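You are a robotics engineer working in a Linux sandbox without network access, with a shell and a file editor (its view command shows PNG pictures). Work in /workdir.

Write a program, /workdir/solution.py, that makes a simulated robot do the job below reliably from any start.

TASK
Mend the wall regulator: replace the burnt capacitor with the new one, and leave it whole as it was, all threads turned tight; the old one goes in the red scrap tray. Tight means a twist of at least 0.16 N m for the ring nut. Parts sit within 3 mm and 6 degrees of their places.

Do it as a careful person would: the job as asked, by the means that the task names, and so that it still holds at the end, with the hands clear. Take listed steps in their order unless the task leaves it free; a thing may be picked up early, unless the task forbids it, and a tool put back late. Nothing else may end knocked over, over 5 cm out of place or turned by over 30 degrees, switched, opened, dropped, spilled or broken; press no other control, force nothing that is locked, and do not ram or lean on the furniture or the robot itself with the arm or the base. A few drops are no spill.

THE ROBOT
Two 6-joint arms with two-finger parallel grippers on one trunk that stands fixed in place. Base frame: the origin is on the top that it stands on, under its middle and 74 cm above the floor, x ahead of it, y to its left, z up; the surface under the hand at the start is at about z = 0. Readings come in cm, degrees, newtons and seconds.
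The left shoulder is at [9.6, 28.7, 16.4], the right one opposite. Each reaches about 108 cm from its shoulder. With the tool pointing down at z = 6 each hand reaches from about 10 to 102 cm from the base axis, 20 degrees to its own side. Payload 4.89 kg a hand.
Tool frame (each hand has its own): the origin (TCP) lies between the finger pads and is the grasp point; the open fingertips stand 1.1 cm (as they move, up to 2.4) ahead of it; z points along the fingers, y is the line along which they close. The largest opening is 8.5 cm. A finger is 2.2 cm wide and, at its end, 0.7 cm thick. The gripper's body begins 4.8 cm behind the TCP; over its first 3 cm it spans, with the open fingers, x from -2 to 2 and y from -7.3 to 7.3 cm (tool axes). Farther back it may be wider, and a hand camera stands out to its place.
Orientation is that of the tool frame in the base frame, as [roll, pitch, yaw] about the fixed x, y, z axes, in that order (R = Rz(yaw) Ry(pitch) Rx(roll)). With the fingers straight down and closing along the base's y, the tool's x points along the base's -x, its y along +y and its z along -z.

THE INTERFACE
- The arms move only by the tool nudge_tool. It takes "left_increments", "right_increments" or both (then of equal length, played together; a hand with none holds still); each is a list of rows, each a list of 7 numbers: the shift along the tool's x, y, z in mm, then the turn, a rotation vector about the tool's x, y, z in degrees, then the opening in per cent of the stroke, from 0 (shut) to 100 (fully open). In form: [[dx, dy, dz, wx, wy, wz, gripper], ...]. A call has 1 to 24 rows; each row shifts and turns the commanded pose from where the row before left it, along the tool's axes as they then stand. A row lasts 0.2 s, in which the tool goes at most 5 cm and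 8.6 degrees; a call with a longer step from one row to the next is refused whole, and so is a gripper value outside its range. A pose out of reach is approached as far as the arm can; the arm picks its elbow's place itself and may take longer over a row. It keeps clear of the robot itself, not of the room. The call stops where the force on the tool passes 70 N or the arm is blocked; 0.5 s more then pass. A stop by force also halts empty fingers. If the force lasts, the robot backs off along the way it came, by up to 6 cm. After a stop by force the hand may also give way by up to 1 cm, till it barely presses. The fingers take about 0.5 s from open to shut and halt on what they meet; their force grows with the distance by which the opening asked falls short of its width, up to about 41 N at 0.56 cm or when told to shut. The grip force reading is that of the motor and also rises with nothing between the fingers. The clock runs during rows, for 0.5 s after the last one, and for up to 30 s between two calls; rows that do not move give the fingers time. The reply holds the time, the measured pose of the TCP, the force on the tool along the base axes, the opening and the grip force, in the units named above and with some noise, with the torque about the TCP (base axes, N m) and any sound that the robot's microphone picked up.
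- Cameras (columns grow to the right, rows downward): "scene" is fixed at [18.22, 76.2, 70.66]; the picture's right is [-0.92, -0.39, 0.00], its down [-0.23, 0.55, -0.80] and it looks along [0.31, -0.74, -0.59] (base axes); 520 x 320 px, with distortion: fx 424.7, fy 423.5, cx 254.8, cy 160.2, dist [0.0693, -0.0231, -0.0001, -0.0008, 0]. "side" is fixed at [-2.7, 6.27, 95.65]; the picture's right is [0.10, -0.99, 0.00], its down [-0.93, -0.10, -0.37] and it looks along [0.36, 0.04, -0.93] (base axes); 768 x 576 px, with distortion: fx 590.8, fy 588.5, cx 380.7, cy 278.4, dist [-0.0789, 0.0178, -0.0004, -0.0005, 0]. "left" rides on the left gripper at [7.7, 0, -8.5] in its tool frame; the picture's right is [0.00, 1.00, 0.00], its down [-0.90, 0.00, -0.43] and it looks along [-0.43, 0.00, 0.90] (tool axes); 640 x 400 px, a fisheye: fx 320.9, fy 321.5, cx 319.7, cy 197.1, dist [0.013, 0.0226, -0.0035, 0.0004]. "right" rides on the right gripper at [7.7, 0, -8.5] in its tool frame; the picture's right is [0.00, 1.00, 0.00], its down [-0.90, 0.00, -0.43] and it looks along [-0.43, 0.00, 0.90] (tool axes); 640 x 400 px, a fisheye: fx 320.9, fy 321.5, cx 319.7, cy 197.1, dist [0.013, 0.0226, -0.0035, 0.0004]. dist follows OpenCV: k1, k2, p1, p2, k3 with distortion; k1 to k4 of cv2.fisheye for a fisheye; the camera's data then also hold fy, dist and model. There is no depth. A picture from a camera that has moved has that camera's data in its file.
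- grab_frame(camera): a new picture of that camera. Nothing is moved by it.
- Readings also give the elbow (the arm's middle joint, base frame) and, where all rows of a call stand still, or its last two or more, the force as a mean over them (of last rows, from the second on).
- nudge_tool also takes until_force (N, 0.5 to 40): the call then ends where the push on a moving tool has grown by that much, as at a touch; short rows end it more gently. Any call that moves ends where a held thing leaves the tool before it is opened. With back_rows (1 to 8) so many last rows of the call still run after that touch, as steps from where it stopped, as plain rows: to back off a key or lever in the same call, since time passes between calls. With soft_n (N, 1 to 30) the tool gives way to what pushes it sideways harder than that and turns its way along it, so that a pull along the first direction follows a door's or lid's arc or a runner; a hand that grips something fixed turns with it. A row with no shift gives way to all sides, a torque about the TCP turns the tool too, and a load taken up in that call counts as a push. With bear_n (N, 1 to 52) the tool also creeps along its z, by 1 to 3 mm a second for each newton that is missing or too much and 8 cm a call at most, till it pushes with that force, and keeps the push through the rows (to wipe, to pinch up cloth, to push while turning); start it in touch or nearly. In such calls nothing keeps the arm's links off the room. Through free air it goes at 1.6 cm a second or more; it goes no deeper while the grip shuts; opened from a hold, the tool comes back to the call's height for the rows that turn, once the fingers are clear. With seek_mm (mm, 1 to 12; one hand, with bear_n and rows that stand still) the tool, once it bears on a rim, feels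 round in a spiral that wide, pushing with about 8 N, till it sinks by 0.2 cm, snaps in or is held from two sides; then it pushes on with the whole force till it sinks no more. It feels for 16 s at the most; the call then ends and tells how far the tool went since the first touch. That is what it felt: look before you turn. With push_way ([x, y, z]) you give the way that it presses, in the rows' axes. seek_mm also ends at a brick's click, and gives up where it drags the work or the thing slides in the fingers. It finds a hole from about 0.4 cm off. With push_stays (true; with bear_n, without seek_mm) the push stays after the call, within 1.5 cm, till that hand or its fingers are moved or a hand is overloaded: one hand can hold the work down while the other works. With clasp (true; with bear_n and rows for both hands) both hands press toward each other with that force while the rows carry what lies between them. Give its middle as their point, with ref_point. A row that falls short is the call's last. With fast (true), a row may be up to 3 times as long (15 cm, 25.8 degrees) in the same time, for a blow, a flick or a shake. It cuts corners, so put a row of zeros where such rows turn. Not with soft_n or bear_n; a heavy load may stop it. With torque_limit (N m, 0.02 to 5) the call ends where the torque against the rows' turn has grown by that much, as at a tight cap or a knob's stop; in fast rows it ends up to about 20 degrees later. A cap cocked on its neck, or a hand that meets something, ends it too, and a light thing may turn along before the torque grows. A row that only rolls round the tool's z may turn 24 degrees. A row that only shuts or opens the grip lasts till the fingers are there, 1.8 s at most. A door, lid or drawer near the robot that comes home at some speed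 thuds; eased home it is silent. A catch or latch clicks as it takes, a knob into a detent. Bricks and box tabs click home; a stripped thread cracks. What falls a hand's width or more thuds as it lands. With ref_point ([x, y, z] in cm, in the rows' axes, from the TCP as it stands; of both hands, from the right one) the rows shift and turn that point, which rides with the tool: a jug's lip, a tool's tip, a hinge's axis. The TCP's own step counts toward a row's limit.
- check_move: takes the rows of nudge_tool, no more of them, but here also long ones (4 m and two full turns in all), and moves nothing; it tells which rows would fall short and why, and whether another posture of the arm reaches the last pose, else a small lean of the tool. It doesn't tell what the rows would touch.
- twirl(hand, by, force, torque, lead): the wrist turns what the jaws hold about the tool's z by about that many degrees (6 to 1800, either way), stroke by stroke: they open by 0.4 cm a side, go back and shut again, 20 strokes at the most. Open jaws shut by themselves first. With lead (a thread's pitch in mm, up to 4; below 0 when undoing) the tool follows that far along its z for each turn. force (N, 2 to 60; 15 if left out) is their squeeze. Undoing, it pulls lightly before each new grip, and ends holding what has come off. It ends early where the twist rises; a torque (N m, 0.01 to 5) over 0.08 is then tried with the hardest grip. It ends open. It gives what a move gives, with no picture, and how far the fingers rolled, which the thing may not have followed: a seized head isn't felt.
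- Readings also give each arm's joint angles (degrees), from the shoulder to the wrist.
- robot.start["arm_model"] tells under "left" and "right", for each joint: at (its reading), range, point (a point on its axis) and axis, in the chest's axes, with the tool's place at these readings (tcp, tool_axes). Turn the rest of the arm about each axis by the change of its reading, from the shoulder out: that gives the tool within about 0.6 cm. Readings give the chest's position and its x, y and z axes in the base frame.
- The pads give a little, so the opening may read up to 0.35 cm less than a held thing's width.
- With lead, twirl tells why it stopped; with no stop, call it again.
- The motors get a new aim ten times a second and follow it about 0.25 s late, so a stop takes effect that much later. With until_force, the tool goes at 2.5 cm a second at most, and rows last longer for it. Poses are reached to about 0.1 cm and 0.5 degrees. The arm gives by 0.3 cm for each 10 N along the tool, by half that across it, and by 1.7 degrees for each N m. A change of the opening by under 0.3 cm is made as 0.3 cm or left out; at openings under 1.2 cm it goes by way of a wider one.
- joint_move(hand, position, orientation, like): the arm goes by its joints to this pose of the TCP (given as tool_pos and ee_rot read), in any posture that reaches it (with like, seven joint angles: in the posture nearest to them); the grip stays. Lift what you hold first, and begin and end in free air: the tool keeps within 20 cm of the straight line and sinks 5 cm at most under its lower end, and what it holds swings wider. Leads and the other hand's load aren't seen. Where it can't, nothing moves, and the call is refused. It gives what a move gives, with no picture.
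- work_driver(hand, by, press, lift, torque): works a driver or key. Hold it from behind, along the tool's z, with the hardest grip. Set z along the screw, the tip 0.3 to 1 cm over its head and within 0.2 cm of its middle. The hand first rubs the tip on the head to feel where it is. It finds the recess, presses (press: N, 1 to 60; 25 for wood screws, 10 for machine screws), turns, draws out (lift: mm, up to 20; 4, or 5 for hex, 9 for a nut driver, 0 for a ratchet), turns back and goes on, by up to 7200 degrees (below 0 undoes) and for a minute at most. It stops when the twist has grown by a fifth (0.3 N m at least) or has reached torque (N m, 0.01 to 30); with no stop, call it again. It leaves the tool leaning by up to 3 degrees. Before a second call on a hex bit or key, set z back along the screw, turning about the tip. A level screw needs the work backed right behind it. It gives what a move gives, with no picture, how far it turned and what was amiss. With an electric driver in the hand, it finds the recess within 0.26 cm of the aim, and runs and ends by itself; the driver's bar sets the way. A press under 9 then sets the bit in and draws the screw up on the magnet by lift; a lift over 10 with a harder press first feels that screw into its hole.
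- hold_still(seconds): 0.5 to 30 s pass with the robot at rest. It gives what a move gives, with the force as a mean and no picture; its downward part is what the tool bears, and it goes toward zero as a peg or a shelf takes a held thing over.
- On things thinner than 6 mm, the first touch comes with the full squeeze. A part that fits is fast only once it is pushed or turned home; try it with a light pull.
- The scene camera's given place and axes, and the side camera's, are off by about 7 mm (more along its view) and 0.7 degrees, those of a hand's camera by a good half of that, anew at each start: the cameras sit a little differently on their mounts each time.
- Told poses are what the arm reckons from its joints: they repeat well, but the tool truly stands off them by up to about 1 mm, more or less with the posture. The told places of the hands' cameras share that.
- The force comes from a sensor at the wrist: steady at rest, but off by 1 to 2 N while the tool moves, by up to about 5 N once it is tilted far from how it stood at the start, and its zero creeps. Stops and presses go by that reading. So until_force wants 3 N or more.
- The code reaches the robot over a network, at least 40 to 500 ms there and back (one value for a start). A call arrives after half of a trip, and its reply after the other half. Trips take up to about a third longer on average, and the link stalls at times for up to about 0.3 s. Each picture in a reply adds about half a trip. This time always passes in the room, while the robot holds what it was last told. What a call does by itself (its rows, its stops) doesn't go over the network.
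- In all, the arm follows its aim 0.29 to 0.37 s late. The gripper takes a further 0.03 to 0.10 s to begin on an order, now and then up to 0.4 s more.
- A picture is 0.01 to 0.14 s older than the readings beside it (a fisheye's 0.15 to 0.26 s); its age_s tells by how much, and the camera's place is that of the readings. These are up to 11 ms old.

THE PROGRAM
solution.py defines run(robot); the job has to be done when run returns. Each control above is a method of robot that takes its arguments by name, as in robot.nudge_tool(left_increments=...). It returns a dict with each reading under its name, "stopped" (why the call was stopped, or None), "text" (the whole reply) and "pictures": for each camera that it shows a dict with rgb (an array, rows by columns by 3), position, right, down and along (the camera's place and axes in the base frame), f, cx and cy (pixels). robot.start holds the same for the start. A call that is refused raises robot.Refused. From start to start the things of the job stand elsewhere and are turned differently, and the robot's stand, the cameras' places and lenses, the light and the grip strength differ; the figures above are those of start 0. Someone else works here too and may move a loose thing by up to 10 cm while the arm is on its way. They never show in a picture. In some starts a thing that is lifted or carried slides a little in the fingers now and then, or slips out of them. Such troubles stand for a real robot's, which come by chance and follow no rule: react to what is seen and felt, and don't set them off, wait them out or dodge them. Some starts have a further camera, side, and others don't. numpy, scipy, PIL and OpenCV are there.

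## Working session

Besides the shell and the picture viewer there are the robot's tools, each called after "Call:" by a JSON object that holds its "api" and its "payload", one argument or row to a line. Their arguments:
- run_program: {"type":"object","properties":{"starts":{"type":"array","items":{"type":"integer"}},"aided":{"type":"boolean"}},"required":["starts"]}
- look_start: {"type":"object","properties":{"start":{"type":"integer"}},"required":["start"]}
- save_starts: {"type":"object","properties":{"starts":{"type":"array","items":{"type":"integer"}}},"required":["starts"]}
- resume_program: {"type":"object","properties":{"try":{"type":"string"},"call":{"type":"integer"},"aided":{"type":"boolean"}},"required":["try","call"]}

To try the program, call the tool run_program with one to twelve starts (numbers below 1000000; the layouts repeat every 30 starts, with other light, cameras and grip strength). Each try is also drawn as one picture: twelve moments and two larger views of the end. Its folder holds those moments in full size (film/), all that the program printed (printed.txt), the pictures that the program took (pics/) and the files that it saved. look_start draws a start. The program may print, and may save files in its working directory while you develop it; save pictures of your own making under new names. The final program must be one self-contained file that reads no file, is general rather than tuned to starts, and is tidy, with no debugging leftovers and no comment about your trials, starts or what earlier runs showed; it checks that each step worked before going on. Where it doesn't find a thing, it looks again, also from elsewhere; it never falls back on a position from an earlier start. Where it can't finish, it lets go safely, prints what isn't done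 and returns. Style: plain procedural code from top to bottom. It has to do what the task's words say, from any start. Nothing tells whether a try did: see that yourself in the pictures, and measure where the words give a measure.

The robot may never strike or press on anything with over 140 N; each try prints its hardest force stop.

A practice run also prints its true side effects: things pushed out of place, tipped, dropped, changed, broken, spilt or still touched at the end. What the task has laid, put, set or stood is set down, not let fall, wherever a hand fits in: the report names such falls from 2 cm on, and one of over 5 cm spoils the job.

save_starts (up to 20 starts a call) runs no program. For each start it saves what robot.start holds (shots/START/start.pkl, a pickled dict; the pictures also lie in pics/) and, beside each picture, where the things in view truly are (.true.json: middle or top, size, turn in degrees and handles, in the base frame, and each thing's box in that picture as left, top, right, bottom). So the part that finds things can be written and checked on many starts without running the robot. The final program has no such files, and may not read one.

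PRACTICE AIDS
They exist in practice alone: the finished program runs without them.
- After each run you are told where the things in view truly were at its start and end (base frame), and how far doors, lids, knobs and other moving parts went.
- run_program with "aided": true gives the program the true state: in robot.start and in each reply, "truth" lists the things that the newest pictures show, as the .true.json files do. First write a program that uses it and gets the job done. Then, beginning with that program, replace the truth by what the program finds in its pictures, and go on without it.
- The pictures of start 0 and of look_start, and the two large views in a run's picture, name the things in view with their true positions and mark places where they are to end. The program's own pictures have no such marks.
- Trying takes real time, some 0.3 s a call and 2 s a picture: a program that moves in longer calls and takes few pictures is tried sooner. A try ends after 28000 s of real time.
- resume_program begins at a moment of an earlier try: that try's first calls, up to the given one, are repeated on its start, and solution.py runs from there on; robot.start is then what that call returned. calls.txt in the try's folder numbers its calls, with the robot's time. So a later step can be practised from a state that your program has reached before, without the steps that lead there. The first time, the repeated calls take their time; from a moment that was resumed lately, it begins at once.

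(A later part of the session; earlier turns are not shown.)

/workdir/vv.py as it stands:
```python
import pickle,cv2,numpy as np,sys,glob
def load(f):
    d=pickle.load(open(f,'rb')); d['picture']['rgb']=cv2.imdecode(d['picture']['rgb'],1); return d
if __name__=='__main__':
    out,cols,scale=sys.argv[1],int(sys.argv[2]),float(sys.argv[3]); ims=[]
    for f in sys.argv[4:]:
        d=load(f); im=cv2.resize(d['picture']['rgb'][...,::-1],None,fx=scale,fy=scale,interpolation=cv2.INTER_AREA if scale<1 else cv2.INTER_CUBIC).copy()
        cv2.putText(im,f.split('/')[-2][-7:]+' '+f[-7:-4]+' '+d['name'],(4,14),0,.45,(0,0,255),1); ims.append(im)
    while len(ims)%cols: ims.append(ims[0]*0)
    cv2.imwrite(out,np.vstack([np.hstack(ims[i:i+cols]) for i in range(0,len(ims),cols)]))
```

```bash
cd /workdir && cat src/d_steps.py
```

```text
# ---------------------------------------------------------------- handling things

def take(hand, name, place, grasp):
    close_on(hand, grasp_pose(name, place, *grasp), grasp_width(name, grasp[0]), name,
             spare=1.2 if name in fitted and name != "cover" else 2.0)
    if name == "regulator":
        job.setdefault("home", place)
    lift_off(hand, name, grasp)


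def fetch(name, targets, hands, tilts=(0,)):
    """Look at a loose thing and pick it up. Returns the hand and the target, or None if no grasp serves."""
    for _ in range(3):
        plan = plan_grasp(name, places[name], targets(), hands, tilts)
        if not plan:
            return None
        hand, (turn, _), _ = plan
        look(hand, name, places[name][3] + turn)
        plan = plan_grasp(name, places[name], targets(), [hand], tilts)
        if plan:
            take(hand, name, places[name], plan[1])
            return hand, plan[2]
    return None


def bring(name, targets):
    """Bring a loose thing to the first of the targets that a hand can serve."""
    fetched = fetch(name, targets, [job["worker"], OTHER[job["worker"]]], (0, 20, -20, 35, -35))
    if not fetched:
        raise Mishap(f"no hand can move the {name}")
    set_down(*fetched)


def is_handy(name, place):
    """Whether the working hand can take a part up from here, and the steadying hand stays clear of it."""
    hand, site = job["worker"], places["regulator"]
    partner = arm_shape(OTHER[hand], steadying_pose(site, "nut"))[0]
    if np.linalg.norm(partner[CAMERA_BALL, :2] - place[:2]) < 4 + max(SIZE[name]) / 2:
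        return False
    poses = [grasp_pose(name, np.array([*place[:3], site[3]]), turn, 0) for turn in (0, 45, -45)]
    return all(clearance(hand, at_height(pose, height), partner) > 1 for pose in poses for height in (pose[2], HOVER))


def parking(name, yaw):
    """Free and handy places near the regulator."""
    free = free_places(name, [yaw], along(places["regulator"], 5, 0))
    return list(islice((place for place in free if is_handy(name, place)), 20))


def park(hand):
    """Set the held thing down: a part beside the regulator if there is room, else on the nearest free place."""
    name, partner = held[hand], partner_of(hand)
    here = pose_of(hand)[:4] - [0, 0, 0, job["grasp"][0]]
    yaws = here[3] + np.array([0, 45, -45, 90, -90])
    handy = (place for yaw in yaws if name != "regulator" for place in parking(name, yaw)[:8])
    for place in chain(handy, free_places(name, yaws, here)[:300]):
        if room_at(hand, grasp_pose(name, place, *job["grasp"]), name, partner) > 0.5:
            return set_down(hand, place)
    raise Mishap(f"there is no room to put the {name} down")


def free_hands():
    """Put down what is held and draw both hands up."""
    for hand in (job["worker"], OTHER[job["worker"]]):
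        if hand in held:
            park(hand)
        let_go(hand)


def rolling_hand(name, place):
    """A hand that has room to turn a part over at this place, or None."""
    poses = [grasp_pose(name, place, 0, tilt) for tilt in ROLL_TILTS[::3]]
    for hand in (job["worker"], OTHER[job["worker"]]):
        partner = partner_of(hand)
        crosses_stop = np.ptp([unwound(hand, pose)[3] for pose in poses]) > 1
        if not crosses_stop and all(room_at(hand, pose, name, partner) > 0.7 for pose in poses):
            return hand
    return None


def roll_over(name, quarters):
    """Turn a part over on the bench by quarter turns, about the line along which the fingers close."""
    def spots():
        free = free_places(name, range(0, 360, 30), places[name])
        return list(islice((place for place in free if rolling_hand(name, place)), 30))

    def ways():
        turns = range(0, 360, 30 if size_of(name)[0] == size_of(name)[1] else 180)
        options = [places[name] + [0, 0, 0, turn] for turn in turns]
        roomy = places[name][2] == 0 and spare_room(name, places[name]) > -1
        return [place for place in options if roomy and rolling_hand(name, place)]

    if not ways():
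        size = size_of(name)
        bring(name, spots)
        look(job["worker"], name, places[name][3])
        if size_of(name) != size:
            return
    if not ways():
        raise Mishap(f"there is no room to turn the {name} over")
    place = ways()[0]
    hand, width = rolling_hand(name, place), grasp_width(name, 0)
    fallen.add(name)
    for quarter in range(quarters):
        length, _, height = size_of(name)
        spot = along(place, np.clip(length / 2 - 1.1, -0.3, 0.2), 0)
        leans = [grasp_pose(name, spot, 0, tilt) for tilt in ROLL_TILTS]
        if quarter == 0:
            close_on(hand, leans[0], width, name)
        else:
            glide(hand, [at_height(pose, pose[2] + 0.3) for pose in leans[::-1]])
            feel_down(hand, leans[0])
            pinch(hand, width, name)
        lift_off(hand, name, (0, 0))
        grip = tool_axes(leans[0]).T @ (leans[0][:3] - along(place, 0, height / 2)[:3])
        pivot = along(place, 0, np.hypot(length, height) / 2 + 0.8)[:3]
        swing = [np.array([*(pivot + tool_axes(pose) @ grip), *pose[3:]]) for pose in leans]
        glide(hand, swing)
        feel_down(hand, at_height(swing[-1], swing[-1][2] - pivot[2] + length / 2 - 0.3), gentle=1.0)
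        places[held.pop(hand)], lying[name] = place, (height, width, length)
        set_jaws(hand, width + 1.2)
    let_go(hand)


def put_right(name):
    """Find a thing that got away; stand a part up and bring it where it is out of the way and handy."""
    hand, parked = job["worker"], name in ("regulator", "tray", "burnt capacitor")
    for _ in range(7):
        look(hand, name, pose_of(hand)[3])
        place = places[name]
        if name == "nut" and np.linalg.norm((place - seat_of(name))[:2]) < 1:      # it has caught on its thread
            del places[name]
            fitted.add(name)
            job["nut raised"] = THREAD_LENGTH
            return fallen.discard(name)
        if name in lying and lying[name] != ASKEW and name != "burnt capacitor":
            roll_over(name, 2 if lying[name] == SIZE[name] else 1)
        elif parked or (place[2] == 0 and spare_room(name, place) > -2 and is_handy(name, place)):
            return fallen.discard(name)
        else:
            bring(name, lambda: parking(name, places["regulator"][3]))
            parked = True
    raise Mishap(f"the {name} does not stand upright")


def steady(part):
    """Pinch the regulator anew with the other hand, for work on a part, and bear down on it."""
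    hand, width = OTHER[job["worker"]], SIZE["regulator"][1]
    pose = steadying_pose(places["regulator"], part)
    if job["steadying"] == hand:
        set_jaws(hand, width + 1.4)
        if feel_down(hand, pose):
            raise Mishap("the fingers met something beside the regulator")
        pinch(hand, width, "regulator")
    else:
        close_on(hand, pose, width, "regulator")
        job["steadying"] = hand
    if part == "nut":
        nudge(hand, [row(hand)] * 3, bear_n=8, push_way=list(tool_axes(pose).T @ -UP), push_stays=True)


def look_at_regulator():
    return look(job["worker"], "regulator", places["regulator"][3])


def steady_for_nut():
    """Hold the regulator down, and see that it lies as the steadying hand took it to."""
    steady("nut")
    before = places["regulator"]
    look_at_regulator()
    if np.linalg.norm((places["regulator"] - before)[:2]) > 1:
        raise Mishap("the regulator has been moved")


def settle_regulator():
    """Have the regulator where both hands can work on it, seen from close by the working hand."""
    for moves in range(3):
        if "site" in job:
            look_at_regulator()
            if is_near(places["regulator"], job["site"]):
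                return
        if is_work_site(places["regulator"], 0 if moves or mounts else 1.5):
            job["worker"] = "right" if wrap(places["regulator"][3]) < 0 else "left"
            if job["worker"] not in mounts:
                calibrate(job["worker"])
            look_at_regulator()
            if is_work_site(places["regulator"], -0.3):
                job["site"] = places["regulator"]
                return
        free_hands()
        bring("regulator", work_sites)
    raise Mishap("there is no place where both hands can work")


def fetch_part(name):
    """Pick a loose part up with the working hand, so that it can go to its seat."""
    for _ in range(2):
        if fetch(name, lambda: [seat_of(name)], [job["worker"]]):
            if name in lying:
                put_back(job["worker"])
                fallen.add(name)
                raise Mishap(f"the {name} is not upright")
            return
        let_go(OTHER[job["worker"]])
        bring(name, lambda: parking(name, places["regulator"][3]))
        settle_regulator()
    raise Mishap(f"the {name} is out of the working hand's reach")


def insert(hand, above=0.0):
    """Lower the held part till it rests this far above its seat, feeling for the way in where it stops short.

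    Returns False if nothing takes the part there."""
    name = held[hand]
    goal = grasp_pose(name, seat_of(name) + [0, 0, above, 0], *job["grasp"])
    carry(hand, goal)
    if not feel_down(hand, at_height(goal, goal[2] - 0.35), gentle=2.2):
        return False
    if pose_of(hand)[2] > goal[2] + 0.2:
        nudge(hand, [row(hand)] * 3, bear_n=10)
    for _ in range(2):
        if pose_of(hand)[2] > goal[2] + 0.45:
            nudge(hand, [row(hand)] * 3, bear_n=8, seek_mm=4)
    if pose_of(hand)[2] > goal[2] + 0.45:
        raise Mishap(f"the {name} stops {pose_of(hand)[2] - goal[2]:.1f} cm above its seat")
    return True


def fit_part(name, above=0.0):
    """Bring a loose part to its seat and draw the hand off it."""
    hand = job["worker"]
    fetch_part(name)
    if not insert(hand, above):
        raise Mishap(f"the {name} does not meet its seat")
    fitted.add(name)
    let_go(hand, spare=1.0)


def reject(name, fault):
    """Take a badly fitted part for one that has to be found and fitted anew."""
    fitted.discard(name)
    fallen.add(name)
    places[name] = seat_of(name)
    raise Mishap(f"the {name} {fault}")


def press_home(name, spot, force):
    """Press on a fitted part with the shut fingertips, and make sure by touch that its top is at the right height."""
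    hand, top = job["worker"], SEAT[name][1] + SIZE[name][2]
    goal = np.array([*along(places["regulator"], spot, top + tip_reach(0))[:3], pose_of(hand)[3], 0])
    set_jaws(hand, 0)
    travel(hand, at_height(goal, max(HOVER, goal[2] + 2)))
    if feel_down(hand, at_height(goal, goal[2] - 0.5), gentle=1.5) and pose_of(hand)[2] < goal[2] + 0.8:
        nudge(hand, [row(hand)] * 8, bear_n=force)
    excess = pose_of(hand)[2] - goal[2]
    glide(hand, [at_height(goal, max(HOVER, goal[2] + 2 + force / 25))], step=2)
    if abs(excess) > 0.22:
        reject(name, f"is {excess:.1f} cm off its height")


def wind(hand, degrees, **options):
    """Turn the held nut clockwise, following its thread."""
    count = int(np.ceil(abs(degrees) / 24))
    rows = [row(hand, (0, 0, THREAD_PITCH * degrees / 360 / count), (0, 0, degrees / count))] * count
    stopped = nudge(hand, rows, **options)["stopped"]
    if not stopped:
        job["nut raised"] -= THREAD_PITCH * degrees / 360
    return stopped


def nut_pose(turn):
    return grasp_pose("nut", seat_of("nut") + [0, 0, max(job["nut raised"], 0.05), 0], turn, 0)


def regrip_nut(hand, turn):
    """Open the fingers, roll the hand back to this turn against the regulator and grip the nut again."""
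    degrees = wrap(pose_of(hand)[3] - places["regulator"][3]) - turn
    count = max(1, int(np.ceil(abs(degrees) / 24)))
    jaws[hand] = SIZE["nut"][0] + 1
    rows = [row(hand)] + [row(hand, turn=(0, 0, degrees / count))] * count
    rows += [row(hand, (0, 0, aims[hand][0][2] - nut_pose(turn)[2]))]
    jaws[hand] = 0
    nudge(hand, rows + [row(hand)])
    if abs(reading(hand, "gripper_width") - SIZE["nut"][0]) > 0.3:
        raise Mishap("the fingers lost the nut")


def draw_nut_tight(hand):
    """Twist the gripped nut up to its torque. Returns whether it took that torque almost at once."""
    reply = job["reading"] = job["robot"].twirl(hand=hand, by=2 * SWING, force=40, torque=TIGHT, lead=10 * THREAD_PITCH)
    aims[hand], jaws[hand] = measured(hand), reading(hand, "gripper_width")
    job["nut raised"] -= THREAD_PITCH * reply["fingers rolled"] / 360
    return "rose to the torque" in (reply["stopped"] or "") and reply["fingers rolled"] < 25


# ---------------------------------------------------------------- the steps of the job

def pull_knob():
    if "knob" in fitted:
        settle_regulator()
        steady("knob")
        hand = job["worker"]
        take(hand, "knob", along(places["regulator"], SEAT["knob"][0] + 0.15, SEAT["knob"][1]), (0, 20))
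        start = pose_of(hand)
        if glide(hand, [at_height(start, start[2] + 3)], step=0.2, until_force=40)["stopped"]:
            if pose_of(hand)[2] < start[2] + 2:
                put_back(hand)
                raise Mishap("the knob does not come off")
        park(hand)


def undo_nut():
    if "nut" in fitted:
        if job["steadying"] is None:
            settle_regulator()
        hand = job["worker"]
        steady_for_nut()
        close_on(hand, nut_pose(-SWING), SIZE["nut"][0], "nut", spare=1.2)
        for _ in range(22):
            wind(hand, -2 * SWING)
            pose = pose_of(hand)
            if job["nut raised"] > THREAD_LENGTH:
                job["nut raised"] = THREAD_LENGTH + 0.01
                if not glide(hand, [at_height(pose, pose[2] + 1.5)], step=0.15, until_force=5)["stopped"]:
                    lift_off(hand, "nut", (SWING, 0))
                    park(hand)
                    break
                glide(hand, [pose], step=0.2)
            regrip_nut(hand, -SWING)
        else:
            raise Mishap("the nut does not come off")
    free_hands()


def lift_cover():
    if "cover" in fitted:
        settle_regulator()
        take(job["worker"], "cover", seat_of("cover"), (0, 0))
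        park(job["worker"])


def tray_spots():
    tray = places["tray"]
    return [along(tray, shift, 0.4) + [0, 0, 0, turn] for shift in (0, 1.2, -1.2) for turn in range(0, 360, 90)]


def scrap_burnt_capacitor():
    name, hands = "burnt capacitor", [job["worker"], OTHER[job["worker"]]]
    plan = plan_grasp(name, seat_of(name) if name in fitted else places[name], tray_spots(), hands, turns=(0, 180))
    hand = plan[0] if plan else job["worker"]
    if name in fitted:
        look(hand, "tray", pose_of(hand)[3])
        settle_regulator()
        plan = plan_grasp(name, seat_of(name), tray_spots(), hands, turns=(0, 180))
        hand = plan[0] if plan else job["worker"]
        take(hand, name, seat_of(name), plan[1] if plan else (0, 0))
        if plan:
            set_down(hand, plan[2])
        else:
            park(hand)
    for _ in range(3):
        if not notice(look(hand, "tray", pose_of(hand)[3]), name):
            look(hand, name, pose_of(hand)[3])
        if places[name][2] > 0 and gap_to("tray", places[name]) == 0:
            return
        bring(name, tray_spots)
    raise Mishap("the burnt capacitor is not in the tray")


def seat_new_capacitor():
    name = "new capacitor"
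    settle_regulator()
    if name not in fitted:
        fit_part(name)
    press_home(name, SEAT[name][0], 20)
    view = look_at_regulator()
    place, _, support = fit_outline(view, "yellow", SIZE[name], seat_of(name))
    if support < 0.4 or np.linalg.norm((place - seat_of(name))[:2]) > 0.35:
        reject(name, "is not in its socket")


def put_cover_on():
    settle_regulator()
    if "cover" not in fitted:
        fit_part("cover")
    press_home("cover", -1, 15)


def start_nut():
    """Set the nut on its thread. One that the thread does not take lies upside down and is turned over."""
    hand = job["worker"]
    fetch_part("nut")
    job["grasp"] = SWING, 0
    if job["steadying"] is None or not insert(hand, THREAD_LENGTH):
        inverted = job["steadying"] is not None
        park(hand)
        let_go(OTHER[hand])
        if inverted:
            roll_over("nut", 2)
        raise Mishap("the thread does not take the nut")
    fitted.add(held.pop(hand))
    job["nut raised"] = THREAD_LENGTH


def tighten_nut():
    """Run the nut down, then tighten it till it stays tight when the regulator is let go and held anew."""
    settle_regulator()
    steady_for_nut()
    hand = job["worker"]
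    if "nut" in fitted:
        close_on(hand, nut_pose(SWING), SIZE["nut"][0], "nut", spare=1.2)
    else:
        start_nut()
    while job["nut raised"] > 0.15 and not wind(hand, 2 * SWING, torque_limit=0.15):
        regrip_nut(hand, SWING)
    tight_in_a_row = 0
    for _ in range(16):
        regrip_nut(hand, SWING)
        tight_in_a_row = tight_in_a_row + 1 if draw_nut_tight(hand) else 0
        if tight_in_a_row == 3:
            break
        steady("nut")
    else:
        raise Mishap("the nut does not come up tight")
    let_go(hand)
    if job["nut raised"] > 0.25:
        undo_nut()
        raise Mishap("the nut bound before it was down")
    let_go(OTHER[hand])


def push_knob_on():
    settle_regulator()
    hand = job["worker"]
    if "knob" not in fitted:
        job["snapped"] = False
        fit_part("knob", 0.12)
    for _ in range(5):
        askew = knob_skew(look_at_regulator())
        if askew is not None and abs(askew) > 2.5:
            pose = grasp_pose("knob", seat_of("knob") + [0, 0, 0.3, 0], np.clip(askew / 2, -60, 60), 0)
            close_on(hand, pose, SIZE["knob"][0], "knob", spare=1.2)
            glide(hand, [pose_of(hand) - [0, 0, 0, np.clip(askew, -120, 120), 0]])
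            let_go(hand, spare=1.0)
        elif job.get("knob pressed") and job["snapped"] and askew is not None:
            return
        else:
            press_home("knob", SEAT["knob"][0], 52)
            job["knob pressed"] = True
    raise Mishap("the knob does not snap home with its pointer at OFF")


def put_regulator_back():
    if "home" in job:
        if not is_near(places["regulator"], job["home"]):
            bring("regulator", lambda: [job["home"]])
        look(job["worker"], "regulator", pose_of(job["worker"])[3])
        if not is_near(places["regulator"], job["home"]):
            raise Mishap("the regulator is not where it was")


def attempt(title, step):
    """Carry out a step; where it goes wrong, clear up and try again. Returns whether it was done."""
    for failures in range(7):
        try:
            if failures:
                free_hands()
            for name in sorted(fallen.intersection(places)):
                put_right(name)
            step()
            print("done:", title)
            return True
        except (Mishap, job["robot"].Refused) as trouble:
            print(f"{title}: {trouble}")
    return False


def withdraw():
    free_hands()
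    for hand in SIDE:
        rest(hand)


def run(robot):
    job.update(robot=robot, reading=robot.start, steadying=None, worker="right", snapped=False)
    job.update({"nut raised": 0.0, "bare": np.ones(GRID.shape[:2], bool), "tall": np.full((*GRID.shape[:2], 1), 99.0)})
    jaws.update(left=STROKE, right=STROKE)
    aims.update({hand: measured(hand) for hand in SIDE})
    fitted.update(("knob", "nut", "cover", "burnt capacitor"))
    steps = [("find the things", survey),
             ("pull the knob off", pull_knob),
             ("undo the ring nut", undo_nut),
             ("lift the cover off", lift_cover),
             ("put the burnt capacitor in the tray", scrap_burnt_capacitor),
             ("seat the new capacitor", seat_new_capacitor),
             ("put the cover on", put_cover_on),
             ("tighten the ring nut", tighten_nut),
             ("push the knob on", push_knob_on),
             ("put the regulator back", put_regulator_back),
             ("make sure of the scrap", scrap_burnt_capacitor)]
    for number, (title, step) in enumerate(steps):
        if not attempt(title, step):
            print("not done:", "; ".join(title for title, _ in steps[number:]))
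            break
    fallen.clear()
    if not attempt("draw the hands clear", withdraw):
        print("not done: draw the hands clear")
```

```bash
cd /workdir && cat src/b_vision.py; cat src/h_log.py
```

```text
# ---------------------------------------------------------------- seeing

def ramp(values, low, high):
    return np.clip((values - low) / (high - low), 0, 1)


def read_colours(rgb):
    """For each kind of colour: how much of it a pixel has, and a picture that is high inside its edges."""
    rgb = cv2.GaussianBlur(rgb.astype(np.float32), (0, 0), 0.8) + 4
    pixels = rgb[::4, ::4].reshape(-1, 3)
    pixels = pixels[pixels[:, 2] >= np.percentile(pixels[:, 2], 30)]
    blueness = pixels[:, 2] / pixels[:, 0]
    shades = rgb / np.median(pixels[blueness >= np.percentile(blueness, 40)], axis=0)
    red, green, blue = cv2.split(shades)
    bench = ramp(shades.max(2) / shades.min(2), 1.42, 1.25) * ramp(blue, 0.4, 0.55)
    yellow = ramp(np.minimum(red, green) / blue, 1.45, 1.75) * ramp(red, 0.6, 0.9)
    scarlet = ramp(red / green, 1.9, 2.5)
    pale = ramp(red / blue, 1.15, 1.35) * ramp(red, 0.85, 1.15) * (1 - yellow) * (1 - scarlet)
    return {"bench": (bench, bench),
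            "pale": (pale, red),
            "dark": (ramp(blue, 0.72, 0.55) * ramp(red, 1.15, 0.95) * (1 - scarlet), -blue),
            "board": ((1 - bench) * (1 - pale) * (1 - scarlet), -blue),
            "yellow": (yellow * ramp(red + green, 1.2, 2.6), (red + green) / 2),
            "red": (scarlet, red - green)}


def take_view(hand):
    picture = job["robot"].grab_frame(camera=hand)["pictures"][hand]
    return {"hand": hand, "picture": picture, **read_colours(picture["rgb"])}


def camera_of(view):
    """The place and the axes of the camera that took a view, with the correction of its mount."""
    picture, mount = view["picture"], mounts.get(view["hand"], np.zeros(6))
    axes = np.column_stack([picture["right"], picture["down"], picture["along"]])
    return picture["position"] + axes @ mount[:3], axes @ Rotation.from_rotvec(mount[3:], degrees=True).as_matrix()


def pixels_of(view, points):
    picture = view["picture"]
    position, axes = camera_of(view)
    local = (points - position) @ axes
    radius = np.hypot(local[..., :1], local[..., 1:2]) + 1e-9
    angle = np.arctan2(radius, local[..., 2:])
    bent = angle * np.polyval([*picture["dist"][::-1], 1], np.minimum(angle, 1.3) ** 2)
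    return local[..., :2] * bent / radius * [picture["f"], picture["fy"]] + [picture["cx"], picture["cy"]]


def pixels_on(view, place, points, scale=1.0):
    """Where points show that are given in the axes of a thing at this place."""
    return pixels_of(view, place[:3] + turned(np.multiply(points, [scale, scale, 1]), place[3]))


def sample(image, pixels, outside=np.nan):
    return ndimage.map_coordinates(image, [pixels[..., 1], pixels[..., 0]], order=1, cval=outside)


def plan_of(view, colour, points, height):
    """How much of a colour shows over these points of the bench, at a height."""
    points = np.concatenate([points, np.full((*points.shape[:-1], 1), height)], axis=-1)
    return sample(view[colour][0], pixels_of(view, points), 0.0)


def share_of(view, colour, place, points):
    return sample(view[colour][0], pixels_on(view, place, points), 0.0).mean()


def rim_of(size):
    """Points round a footprint, and the outward direction at each. A square size stands for a disc."""
    if size[0] == size[1]:
        outward = np.array([turned([1, 0, 0], angle) for angle in range(0, 360, 8)])
        return outward * size[0] / 2, outward
    points, outward = [], []
    for yaw in range(0, 360, 90):
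        depth, length = size[:2] if yaw % 180 == 0 else size[1::-1]
        shares = np.linspace(-0.42, 0.42, int(6 + 2 * length))
        points += [turned([depth / 2, share * length, 0], yaw) for share in shares]
        outward += [turned([1, 0, 0], yaw)] * len(shares)
    return np.array(points), np.array(outward)


def outline_of(view, colour, size, place):
    """Points of a thing's outline as the camera sees it, in the thing's axes, and points 0.01 cm further along it."""
    rim, outward = rim_of(size)
    eye = turned(camera_of(view)[0] - place[:3], -place[3])
    foot_shows = (np.sum(outward * (eye - rim), axis=1) > 0) & (colour not in LIT_FROM_ABOVE)
    points = np.array([rim, rim + 0.01 * turned(outward, 90)])
    points[..., 2] = np.where(foot_shows, 0, size[2])
    if size[1] == size[2]:      # a disc that stands on its edge
        radius, lean = size[2] / 2, np.arctan2(eye[1], eye[2] - size[2] / 2)
        points[..., 2] = np.where(foot_shows, -1, 1) * np.sqrt(np.maximum(radius ** 2 - points[..., 1] ** 2, 0))
        points[..., 1:] = turned(points[..., 1:], -np.degrees(lean)) + [0, radius]
    return points


def trace_edges(view, colour, size, place, scale, reach):
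    """Look for a thing's outline within reach of where it should be.

    Returns the outline's points on the thing, the pixels where their edges are, and the edges' normals."""
    rim, further = outline_of(view, colour, size, place)
    pixels = pixels_on(view, place, rim, scale)
    tangents = pixels_on(view, place, further, scale) - pixels
    per_cm = 100 * np.median(np.linalg.norm(tangents, axis=1))
    normals = tangents[:, ::-1] * [-1, 1] / np.linalg.norm(tangents, axis=1, keepdims=True)
    steps = np.linspace(-1, 1, 41) * max(2.5, reach * per_cm)
    probes = pixels[:, None] + steps[:, None] * normals[:, None]
    fall = np.nan_to_num(sample(view[colour][1], probes - normals[:, None])
                         - sample(view[colour][1], probes + normals[:, None]))
    if size == SIZE["nut"] and place[2] > 1:      # steel may look lighter or darker than the cover under it
        fall = np.abs(fall)
    best = np.argmax(fall * np.exp(-(steps / steps[-1]) ** 2), axis=1)
    steepest = fall[np.arange(len(best)), best]
    peak = np.maximum(fall - 0.7 * steepest[:, None], 0) * (np.abs(steps - steps[best, None]) < 2.5)
    sharp = steepest > 0.06
    offsets = peak[sharp] @ steps / peak[sharp].sum(axis=1)
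    return rim[sharp], pixels[sharp] + offsets[:, None] * normals[sharp], normals[sharp]


def edge_errors(view, edges, place, scale=1.0):
    rim, found, normals = edges
    return np.sum((pixels_on(view, place, rim, scale) - found) * normals, axis=1)


def fit_outline(view, colour, size, place):
    """Fit a thing's outline to a view. Returns its place, its scale and the share of the outline that was seen."""
    def placed(values):
        return np.array([values[0], values[1], place[2], values[2]])

    def errors(values):
        drift = 30 * (values[3] - 1), 0.01 * (values[2] - place[3])
        return [*edge_errors(view, edges, placed(values), values[3]), *drift]

    values = np.array([place[0], place[1], place[3], 1.0])
    for reach in (0.35 + size[0] / 20, 0.3, 0.12):
        edges = trace_edges(view, colour, size, placed(values), values[3], reach)
        if len(edges[0]) < 12:
            return place, 1.0, 0.0
        values = optimize.least_squares(errors, values, loss="cauchy", f_scale=1 + 4 * reach, x_scale=[1, 1, 20, 0.3]).x
    support = np.sum(np.abs(errors(values)[:-2]) < 1.3) / len(rim_of(size)[0])
    return placed(values), values[3], support


def likely_places(view, colour, size, level, allowed):
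    """Rough places (x, y, yaw) where a patch of this colour and size stands out from what lies round it."""
    fine = CORNER + CELL / 2 * np.stack(np.mgrid[0:2 * GRID.shape[0], 0:2 * GRID.shape[1]], axis=-1)
    plan = plan_of(view, colour, fine, level + size[2])
    if colour not in LIT_FROM_ABOVE:
        plan = np.minimum(plan, plan_of(view, colour, fine, level))
    if colour == "yellow":
        plan = ndimage.grey_closing(plan, 5)
    half = int((max(size[:2]) * 0.6 + 1.5) * 2 / CELL)
    offsets = np.stack(np.mgrid[-half:half + 1, -half:half + 1], axis=-1) * CELL / 2
    yaws = [0] if size[0] == size[1] else range(0, 180, 10)
    scores = []
    for yaw in yaws:
        beyond = np.max(np.abs(turned(offsets, -yaw)) - np.array(size[:2]) / 2, axis=-1)
        if size[0] == size[1]:
            beyond = np.linalg.norm(offsets, axis=-1) - size[0] / 2
        inner, outer = beyond < -0.05, (beyond > 0.2) & (beyond < 1.0)
        scores.append(cv2.filter2D(plan, -1, inner / inner.sum() - outer / outer.sum(), borderType=cv2.BORDER_CONSTANT))
    score = np.max(scores, axis=0) * allowed[cells(fine)]
    peaks = np.argwhere((score > 0.25) & (score == ndimage.maximum_filter(score, int(half / 2) + 3)))
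    return [(*fine[i, j], yaws[np.argmax([layer[i, j] for layer in scores])])
            for i, j in sorted(peaks, key=lambda peak: -score[tuple(peak)])[:10]]


def looks_of(name):
    """The colour by which a thing is known, and the sizes that it may show."""
    if name == "regulator" and "cover" not in fitted:
        return "board", [(*SIZE[name][:2], SEAT["cover"][1])]
    return COLOUR[name], [SIZE[name]] + (TOPPLED.get(name, []) if name in fallen or name in lying else [])


def floors_for(name):
    """The heights at which a thing may lie, each with a map of where."""
    floors = {0: GRID[..., 0] > 2}
    if name in SMALL_PARTS:
        for other, height in (("tray", 0.4), ("cover", 3.1), ("regulator", 3.5 if "cover" in fitted else 0.8)):
            if other in places:
                floors[height] = gap_to(other, GRID) == 0
                floors[0] &= ~floors[height]
        for other in places:
            if other != name and other in SMALL_PARTS:
                floors = {height: where & (gap_to(other, GRID) > 0.6) for height, where in floors.items()}
    if name == "cover" and name in fallen:
        floors[1.2] = gap_to("regulator", GRID) < 3
    if name in ("knob", "nut") and name in fallen:
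        floors[SEAT["knob"][1]] = np.linalg.norm(GRID - seat_of(name)[:2], axis=-1) < 0.8
    return floors


def pointer_yaw(view, place):
    """The yaw of the knob at this place, opposite to its white line, or None if no line shows."""
    angles = np.arange(360)
    spoke = [[radius, 0, SIZE["knob"][2]] for radius in (0.6, 0.8, 1.0, 1.2)]
    spokes = np.array([turned(spoke, angle) for angle in angles])
    light = sample(view["pale"][1], pixels_on(view, place, spokes), 0.0).mean(axis=1)
    if light.max() < np.median(light) + 0.3:
        return None
    weights = np.maximum(light - (light.max() + np.median(light)) / 2, 0)
    return wrap(place[3] + 180 + np.degrees(np.angle(weights @ np.exp(1j * np.radians(angles)))))


def knob_skew(view):
    """By how much the knob on the regulator is turned from OFF, or None if it or its line does not show."""
    place, _, support = fit_outline(view, "dark", SIZE["knob"], seat_of("knob"))
    yaw = pointer_yaw(view, place) if support > 0.6 else None
    return None if yaw is None else wrap(yaw - places["regulator"][3])


def print_yaw(view, place):
    """The yaw of the new capacitor at this place, told by its print, or None if no print shows."""
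    pitch = 0.05
    spots = pitch * np.stack(np.mgrid[-11:12, -25:26, 0:1], axis=-1)[:, :, 0] + SIZE["new capacitor"][2] * UP
    light = sample(view["yellow"][1], pixels_on(view, place, spots), 1.0)
    ink = np.maximum(1 - light / light[[0, -1]].mean(axis=0), 0)
    if ink[8:15].mean() < 0.05:
        return None
    middle = np.array(ndimage.center_of_mass(ink))
    blank, inked = (sample(ink.T, middle + side * PRINT_BLANKS / pitch, 0.0).sum() for side in (1, -1))
    return wrap(place[3] + 180 * (blank > inked))


def hole_yaw(view, place):
    """The yaw of the cover at this place, told by its hole, or None if its hollow side is up."""
    def light(spots):
        return np.median(sample(view["pale"][1], pixels_on(view, place, spots + SIZE["cover"][2] * UP), 0.0))

    rim, outward = rim_of(SIZE["cover"])
    if light(rim - 0.6 * outward) < 0.9 * light(rim - 0.1 * outward):
        return None
    hole = rim_of((0.4, 0.4))[0] + [SEAT["nut"][0], 0, 0]
    return wrap(place[3] + 180 * (light(-hole) < light(hole)))


def nearest_yaw(name, place):
    """Of the yaws that a thing's outline allows, the one that is nearest to how it lay before."""
    before = places.get(name, place)[3]
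    return wrap(before + wrap(place[3] - before, 180) * (SIZE[name][0] != SIZE[name][1]))


def facing(view, name, place):
    """Which way a thing points, as its marks show or else as before; None if it is face down."""
    by_marks = {"knob": pointer_yaw, "new capacitor": print_yaw, "cover": hole_yaw}
    if name in by_marks:
        return by_marks[name](view, place)
    yaw = nearest_yaw(name, place)
    if name == "regulator" and "knob" in fitted:
        spots = rim_of((1, 1))[0] + [SEAT["knob"][0], 0, SEAT["knob"][1] + 0.8]
        ends = [share_of(view, "dark", np.array([*place[:3], yaw + turn]), spots) for turn in (0, 180)]
        yaw += 180 * (ends[1] > ends[0] + 0.3)
    return wrap(yaw)


def capacitor_doubt(view, name, place, size):
    """How much speaks against taking a yellow outline for this capacitor; 1 rules it out."""
    doubt = 0.12 * (size != SIZE[name])      # top and side of an upright one pass for the top of a toppled one
    sooty = share_of(view, "yellow", place, rim_of((0.7, 0.7))[0] + [0, 0, size[2]]) < 0.4
    if sooty == (name == "burnt capacitor"):
        return doubt
    may_be_overturned = not sooty and (name in fallen or name in lying) and print_yaw(view, place) is None
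    return doubt + 0.3 if may_be_overturned else 1


def nuts_on_rim(view):
    """Merit, place and size of each lone pale streak on the bench: of a nut on its rim no more shows."""
    rim, outward = rim_of(NUT_ON_RIM)
    for x, y, yaw in likely_places(view, "pale", (0.9, 2.4, 2.2), 0, floors_for("nut")[0]):
        place = np.array([x, y, 0, yaw])
        streak = share_of(view, "pale", place, 0.6 * rim + 2.2 * UP)
        alone = share_of(view, "bench", place, rim + 0.9 * outward + 2.2 * UP)
        if min(streak, alone) > 0.7:
            yield streak * alone - 0.2, place, NUT_ON_RIM


def sightings(view, name):
    """Merit, place and size of everything in a view that looks like this thing."""
    if name == "nut" and (name in fallen or name in lying):
        yield from nuts_on_rim(view)
    colour, sizes = looks_of(name)
    for size, (level, allowed) in product(sizes, floors_for(name).items()):
        rim, outward = rim_of(size)
        if size == SIZE["nut"]:
            guesses = likely_places(view, "dark", (NUT_BORE, NUT_BORE, 0), level + size[2], allowed)
        else:
            guesses = likely_places(view, colour, size, level, allowed)
        known = [places[name]] if name in places else []
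        known += [seat_of(name)] if name in fallen and name in SEAT else []
        guesses += [place[[0, 1, 3]] for place in known if allowed[cells(place)]]
        for x, y, yaw in guesses:
            place, scale, support = fit_outline(view, colour, size, np.array([x, y, level, yaw]))
            if support < 0.6 or abs(scale - 1.01) > 0.1 or not allowed[cells(place)]:
                continue
            hemmed_in = share_of(view, "bench", place, rim + 1.2 * outward) < 0.3
            spills_over = share_of(view, colour, place, rim + 0.6 * outward + size[2] * UP) > 0.25
            if level == 0 and (hemmed_in or (spills_over and support < 0.75)):
                continue
            doubt = capacitor_doubt(view, name, place, size) if colour == "yellow" else 0
            if doubt < 1:
                moved = np.linalg.norm(place[:2] - places.get(name, place)[:2])
                yield support - 2 * abs(scale - 1.01) - moved / 100 - doubt, place, size


def notice(view, name):
    """Look for a thing in a view and note its place and how it lies. Returns whether it was seen."""
    _, place, size = max(sightings(view, name), key=lambda sighting: sighting[0], default=(0, None, None))
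    if place is None:
        return False
    yaw = facing(view, name, place) if size[:2] == SIZE[name][:2] else None
    if name == "cover" and place[2] > 0:
        places[name], lying[name] = at_height(place, 0), ASKEW
    elif yaw is None and (name in fallen or name in lying):
        places[name], lying[name] = place, size
    else:
        places[name] = np.array([*place[:3], nearest_yaw(name, place) if yaw is None else yaw])
        lying.pop(name, None)
    return True


def fit_mount(views):
    """Find the correction of a camera's mount with which its views of the regulator agree."""
    def errors(values):
        mounts[hand] = values[:6]
        place = np.array([values[6], values[7], 0, values[8]])
        misfits = [edge_errors(view, edges, place) for view, edges in traced]
        return np.concatenate([*misfits, MOUNT_STIFFNESS * values[:6]])

    hand, traced = views[0]["hand"], []
    colour, (size,) = looks_of("regulator")
    for view in views:
        place, scale, support = fit_outline(view, colour, size, places["regulator"])
        if support > 0.7:
            traced.append((view, trace_edges(view, colour, size, place, scale, 0.12)))
    if len(traced) < 3:
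        raise Mishap("the regulator was not seen from enough sides")
    fit = optimize.least_squares(errors, [0] * 6 + list(places["regulator"][[0, 1, 3]]), loss="soft_l1")
    mounts[hand] = fit.x[:6]
    if np.median(np.abs(fit.fun)) > 1:
        del mounts[hand]
        raise Mishap("the views of the regulator do not agree")
    places["regulator"] = np.array([fit.x[6], fit.x[7], 0, fit.x[8]])


def map_bench(views):
    """Note where the bench is bare, and keep room over what else stands on it as if that rose steeply."""
    bare = np.max([plan_of(view, "bench", GRID, 0) for view in views], axis=0) > 0.5
    for name in places:
        bare |= gap_to(name, GRID) < 1.5
    blocked = ndimage.grey_opening(ndimage.grey_closing(~bare, 5), 5)
    depth = np.zeros(blocked.shape)
    for i in np.flatnonzero(GRID[:, 0, 0] > 24):
        depth[i] = (depth[i - 1] + CELL) * blocked[i]
    height = np.minimum(2.8 * ndimage.maximum_filter1d(depth, 11, axis=1), 27) * ndimage.grey_dilation(blocked, 3)
    job["bare"] = ~blocked
    job["tall"] = ndimage.distance_transform_edt(height[..., None] <= np.arange(40), sampling=(CELL, CELL, 1))

# ================================================================ harness: log
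import time as _time, pickle as _pickle, sys as _sys
_T0=_time.time(); _H={'n':0}
_print=print
def _log(*a):
    with open('log.txt','a') as f: _print(*a,file=f)
def print(*a):
    _log(*a)
    if not str(a[0]).startswith(('  ','done')): _print(*a)
_NAMES={"regulator":"regulator base","cover":"regulator cover","tray":"red scrap tray","knob":"speed knob","nut":"ring nut","new capacitor":"new capacitor","burnt capacitor":"burnt capacitor"}
def _line(hand,what):
    r=job['reading']
    extra=[l[:170] for l in r['text'].split('\n') if not l.startswith(('left_','right_','chest','time_s','left joints allow','right joints allow','stopped in row','stops so far'))]
    print(f"      t{r['time_s']:.0f} {hand[0]} {what}",np.round(pose_of(hand),2).tolist(),'F',reading(hand,'force'),'Tz',reading(hand,'wrist_torque')[2],'w',reading(hand,'gripper_width'),reading(hand,'grip_force'),'STOP '+r['stopped'][:90] if r['stopped'] else '',extra or '')
_nudge=nudge
def nudge(hand,rows,**o):
    try:
        return _nudge(hand,rows,**o)
    finally:
        who=[]; f=_sys._getframe(1)
        while f and len(who)<3: who.append(f.f_code.co_name); f=f.f_back
        _line(hand,f"{'<'.join(who)} n{len(rows)}")
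_tight=draw_nut_tight
def draw_nut_tight(hand):
    try: return _tight(hand)
    finally: _line(hand,f"twirl rolled {job['reading'].get('fingers rolled')} raised {job['nut raised']:.2f}")
def take_view(hand):
    r=job["robot"].grab_frame(camera=hand); _H['n']+=1; p=r["pictures"][hand]
    return {"hand":hand,"picture":p,"truth":{t['name']:t for t in r.get('truth') or []},'n':_H['n'],**read_colours(p['rgb'])}
def _keep(view,name):
    p=dict(view['picture']); p['rgb']=cv2.imencode('.png',p['rgb'])[1]
    _pickle.dump(dict(hand=view['hand'],picture=p,truth=view['truth'],name=name,fitted=set(fitted),places=dict(places),fallen=set(fallen),lying=dict(lying),mounts=dict(mounts),steadying=job['steadying']),open(f"view{view['n']:03d}.pkl",'wb'))
_notice=notice
def notice(view,name):
    _keep(view,name); ok=_notice(view,name); t=view['truth'].get(_NAMES[name])
    print('   view',view['n'],name,np.round(places[name],2).tolist() if ok else 'NOT SEEN',lying.get(name,''),('truth',t.get('centre',t.get('top')),t['yaw'],t.get('tilt')) if t else '')
    return ok
_skew=knob_skew
def knob_skew(view):
    a=_skew(view); print('   skew',a); return a
_fit_mount=fit_mount
def fit_mount(views):
    for v in views: _keep(v,'calib')
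    _fit_mount(views); print('   mount',{k:np.round(m,2).tolist() for k,m in mounts.items()},np.round(places['regulator'],2))
_map_bench=map_bench
def map_bench(views):
    for v in views: _keep(v,'survey')
    _map_bench(views)
_attempt=attempt
_STATE=dict(places=places,fitted=fitted,fallen=fallen,lying=lying,aims=aims,jaws=jaws,held=held,mounts=mounts)
_RESUME=None
def attempt(title,step):
    _H['k']=_H.get('k',0)+1
    if _RESUME and _H['k']<=_RESUME['k']:
        if _H['k']==_RESUME['k']:
            job.update(_RESUME['job'])
            for k,v in _STATE.items(): v.clear(); v.update(_RESUME[k])
            job['reading']=job['robot'].hold_still(seconds=0.5)
        return True
    if _H['k']>_H.get('last',99): return True
    ok=_attempt(title,step)
    j={k:v for k,v in job.items() if k not in('robot','reading')}; j['tall']=j['tall'].astype(np.float16)
    _pickle.dump(dict(_STATE,job=j,k=_H['k'],t=job['reading']['time_s']),open(f"state{_H['k']:02d}.pkl",'wb'))
    return ok
_run=run
def run(robot):
    try: _run(robot)
    finally: print('real seconds',round(_time.time()-_T0),'cpu',round(_time.process_time()))
```

```bash
cd /workdir && ls runs | tail -8; ls runs/055_start153 runs/055_start153/film; head -30 runs/055_start153/calls.txt; wc -l runs/055_start153/calls.txt; cat dry.py
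```

```text
053_start148
054_start139
055_start153
055_start158
055_start160
055_start164
055_start173
055_start174
runs/055_start153:
calls.txt
film
film.png
log.txt
pics
printed.txt
solution.py
state01.pkl
state02.pkl
state03.pkl
state04.pkl
state05.pkl
state06.pkl
state07.pkl
state08.pkl
state09.pkl
state10.pkl
state11.pkl
state12.pkl
view001.pkl
view002.pkl
view003.pkl
view004.pkl
view005.pkl
view006.pkl
view007.pkl
view008.pkl
view009.pkl
view010.pkl
view011.pkl
view012.pkl
view013.pkl
view014.pkl
view015.pkl
view016.pkl
view017.pkl
view018.pkl
view019.pkl
view020.pkl
view021.pkl
view022.pkl
view023.pkl
view024.pkl
view025.pkl
view026.pkl
view027.pkl
view028.pkl
view029.pkl
view030.pkl
view031.pkl
view032.pkl
view033.pkl
view034.pkl

runs/055_start153/film:
00_0s.png
01_26s.png
02_54s.png
03_99s.png
04_125s.png
05_160s.png
06_204s.png
07_255s.png
08_321s.png
09_454s.png
10_567s.png
11_705s.png
1 3.3 s nudge_tool
2 6.2 s nudge_tool
3 6.3 s check_move
4 8.7 s nudge_tool
5 8.9 s grab_frame
6 11.1 s nudge_tool
7 11.3 s check_move
8 13.8 s nudge_tool
9 14.0 s grab_frame
10 19.0 s check_move
11 19.2 s check_move
12 22.2 s nudge_tool
13 22.3 s grab_frame
14 26.4 s check_move
15 27.6 s nudge_tool
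16 31.2 s nudge_tool
17 33.1 s nudge_tool
18 35.5 s nudge_tool
19 37.6 s nudge_tool
20 41.2 s nudge_tool
21 42.4 s nudge_tool
22 43.9 s nudge_tool
23 44.1 s check_move
24 45.7 s nudge_tool
25 45.8 s grab_frame
26 46.4 s check_move
27 50.3 s nudge_tool
28 50.5 s grab_frame
29 50.8 s check_move
30 53.5 s nudge_tool
334 runs/055_start153/calls.txt
import sys,pickle,time,io,contextlib,numpy as np,traceback,glob,cv2
from scipy.spatial.transform import Rotation
from lay import things
from vv import load
SRC=''.join(open('src/'+f).read() for f in ('a_head.py','b_vision.py','c_plan.py','d_steps.py'))
NAMES={"regulator":"regulator base","cover":"regulator cover","tray":"red scrap tray","knob":"speed knob","nut":"ring nut","new capacitor":"new capacitor","burnt capacitor":"burnt capacitor"}
def tplace(t):
    if 'top' in t: return np.array([*t['top'][:2],0,t['yaw']],float)
    return np.array([*t['centre'][:2],t['foot_top_z'][0],t['yaw']],float)
class Fake:
    class Refused(Exception): pass
    def __init__(s,n,g):
        s.start=pickle.load(open(f'shots/{n}/start.pkl','rb')); s.r={k:v for k,v in s.start.items() if k!='pictures'}; s.g=g; s.t=0; s.n=0; s.least=9; s.where=''
    def check_move(s,**k): return {'text':'every row is in reach'}
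    def twirl(s,hand,**k):
        s.r=dict(s.r,stopped='the twist at the wrist rose to the torque asked for'); s.r['fingers rolled']=3; s.r[hand+'_gripper_width']=3.4; s.t+=15; return s.r
    def nudge_tool(s,**k):
        h='left' if 'left_increments' in k else 'right'; rows=k[h+'_increments']; assert 1<=len(rows)<=24
        p=np.array(s.r[h+'_tool_pos'],float); R=Rotation.from_euler('xyz',s.r[h+'_ee_rot'],degrees=True).as_matrix()
        f=sys._getframe(1); names=[]; loc={}
        while f: names.append(f.f_code.co_name); loc.setdefault(f.f_code.co_name,f.f_locals); f=f.f_back
        g=s.g; r=dict(s.r); r['stopped']=None; r['text']=''; s.r=r
        for w in rows:
            assert np.linalg.norm(w[:3])<=50 and (np.linalg.norm(w[3:6])<=8.6 or (abs(w[5])<=24 and np.hypot(w[3],w[4])<1e-6)),w
            assert 0<=w[6]<=100
            p=p+R@np.array(w[:3])/10; R=R@Rotation.from_rotvec(w[3:6],degrees=True).as_matrix(); s.t+=max(.2,np.linalg.norm(w[:3])/25 if 'until_force' in k else 0)
            r[h+'_tool_pos']=p.tolist(); r[h+'_ee_rot']=Rotation.from_matrix(R).as_euler('xyz',degrees=True).tolist(); g['job']['reading']=r
            o=g['OTHER'][h]; c=g['clearance'](h,g['pose_of'](h),g['arm_shape'](o,g['pose_of'](o))[0],True)
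            if c<s.least and s.t>12: s.least=c; s.where=(h,names[1:5],g['pose_of'](h).round())
        s.t+=.9
        if rows[-1][6]>0: r[h+'_gripper_width']=rows[-1][6]*.0853
        elif 'pinch' in loc: r[h+'_gripper_width']=loc['pinch']['width']
        elif 'close_on' in loc: r[h+'_gripper_width']=loc['close_on']['width']
        elif 'steady' in loc: r[h+'_gripper_width']=5.9
        elif 'roll_over' in loc and 'width' in loc['roll_over'] and 'bring' not in loc: r[h+'_gripper_width']=loc['roll_over']['width']
        elif 'regrip_nut' in loc: r[h+'_gripper_width']=2.6
        elif 'press_home' in loc: r[h+'_gripper_width']=0
        if 'feel_down' in loc and names[2] in('set_down','insert','press_home'):
            r['stopped']='touch'; r[h+'_tool_pos'][2]=loc[names[2]]['goal'][2]
        if 'wind' in loc and 'tighten_nut' in loc and g['job']['nut raised']<.08: r['stopped']='torque'
        if 'bear_n' in k: r['text']='heard: snap'
        return r
def setup(n):
    g={}; exec(SRC,g); T=things(n); rob=Fake(n,g)
    vs=[load(f) for f in sorted(glob.glob(glob.glob(f'runs/02[789]_start{n+30}')[0]+'/view*.pkl'))]
    vs=[{"hand":d['hand'],"picture":d['picture'],**g['read_colours'](d['picture']['rgb'])} for d in vs]
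    mb=g['map_bench']; g['map_bench']=lambda v:mb(vs)
    def take_view(h): rob.n+=1; rob.t+=.5; return {'hand':h}
    def notice(view,name):
        if name not in g['places']: g['places'][name]=tplace(T[NAMES[name]])
        return True
    g.update(take_view=take_view,notice=notice,knob_skew=lambda v:0,fit_outline=lambda v,c,s,p:(p,1,1),fit_mount=lambda v:g['mounts'].__setitem__(v[0]['hand'],np.zeros(6)))
    return g,rob
def one(n):
    g,rob=setup(n); log=[]
    lo=g['lift_off']; sd=g['set_down']
    def lift_off(h,name,grasp): log.append(f"{h[0]}:{name[:3]}"+(f"{grasp}" if grasp[1] and name!='knob' else '')); lo(h,name,grasp)
    def set_down(h,place): log.append('>'+str(np.round(place[[0,1,3]]).astype(int).tolist()).replace(' ','')); sd(h,place)
    g['lift_off']=lift_off; g['set_down']=set_down
    t=time.time(); buf=io.StringIO()
    with contextlib.redirect_stdout(buf): g['run'](rob)
    bad=[l for l in buf.getvalue().split('\n') if l and not l.startswith('done')]
    print(n,f'cpu {time.time()-t:.0f} sim {rob.t:.0f} pics {rob.n} least {rob.least:.1f}',rob.where if rob.least<-.3 else '',' '.join(log).replace(', ',',').replace(' >','>') if V else len(log),bad[:3] or '',flush=True)
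V='-v' in sys.argv
if __name__=='__main__':
  for n in ([int(a) for a in sys.argv[1:] if a!='-v'] or range(30)):
    try: one(n)
    except Exception: print(n); traceback.print_exc(); break
```

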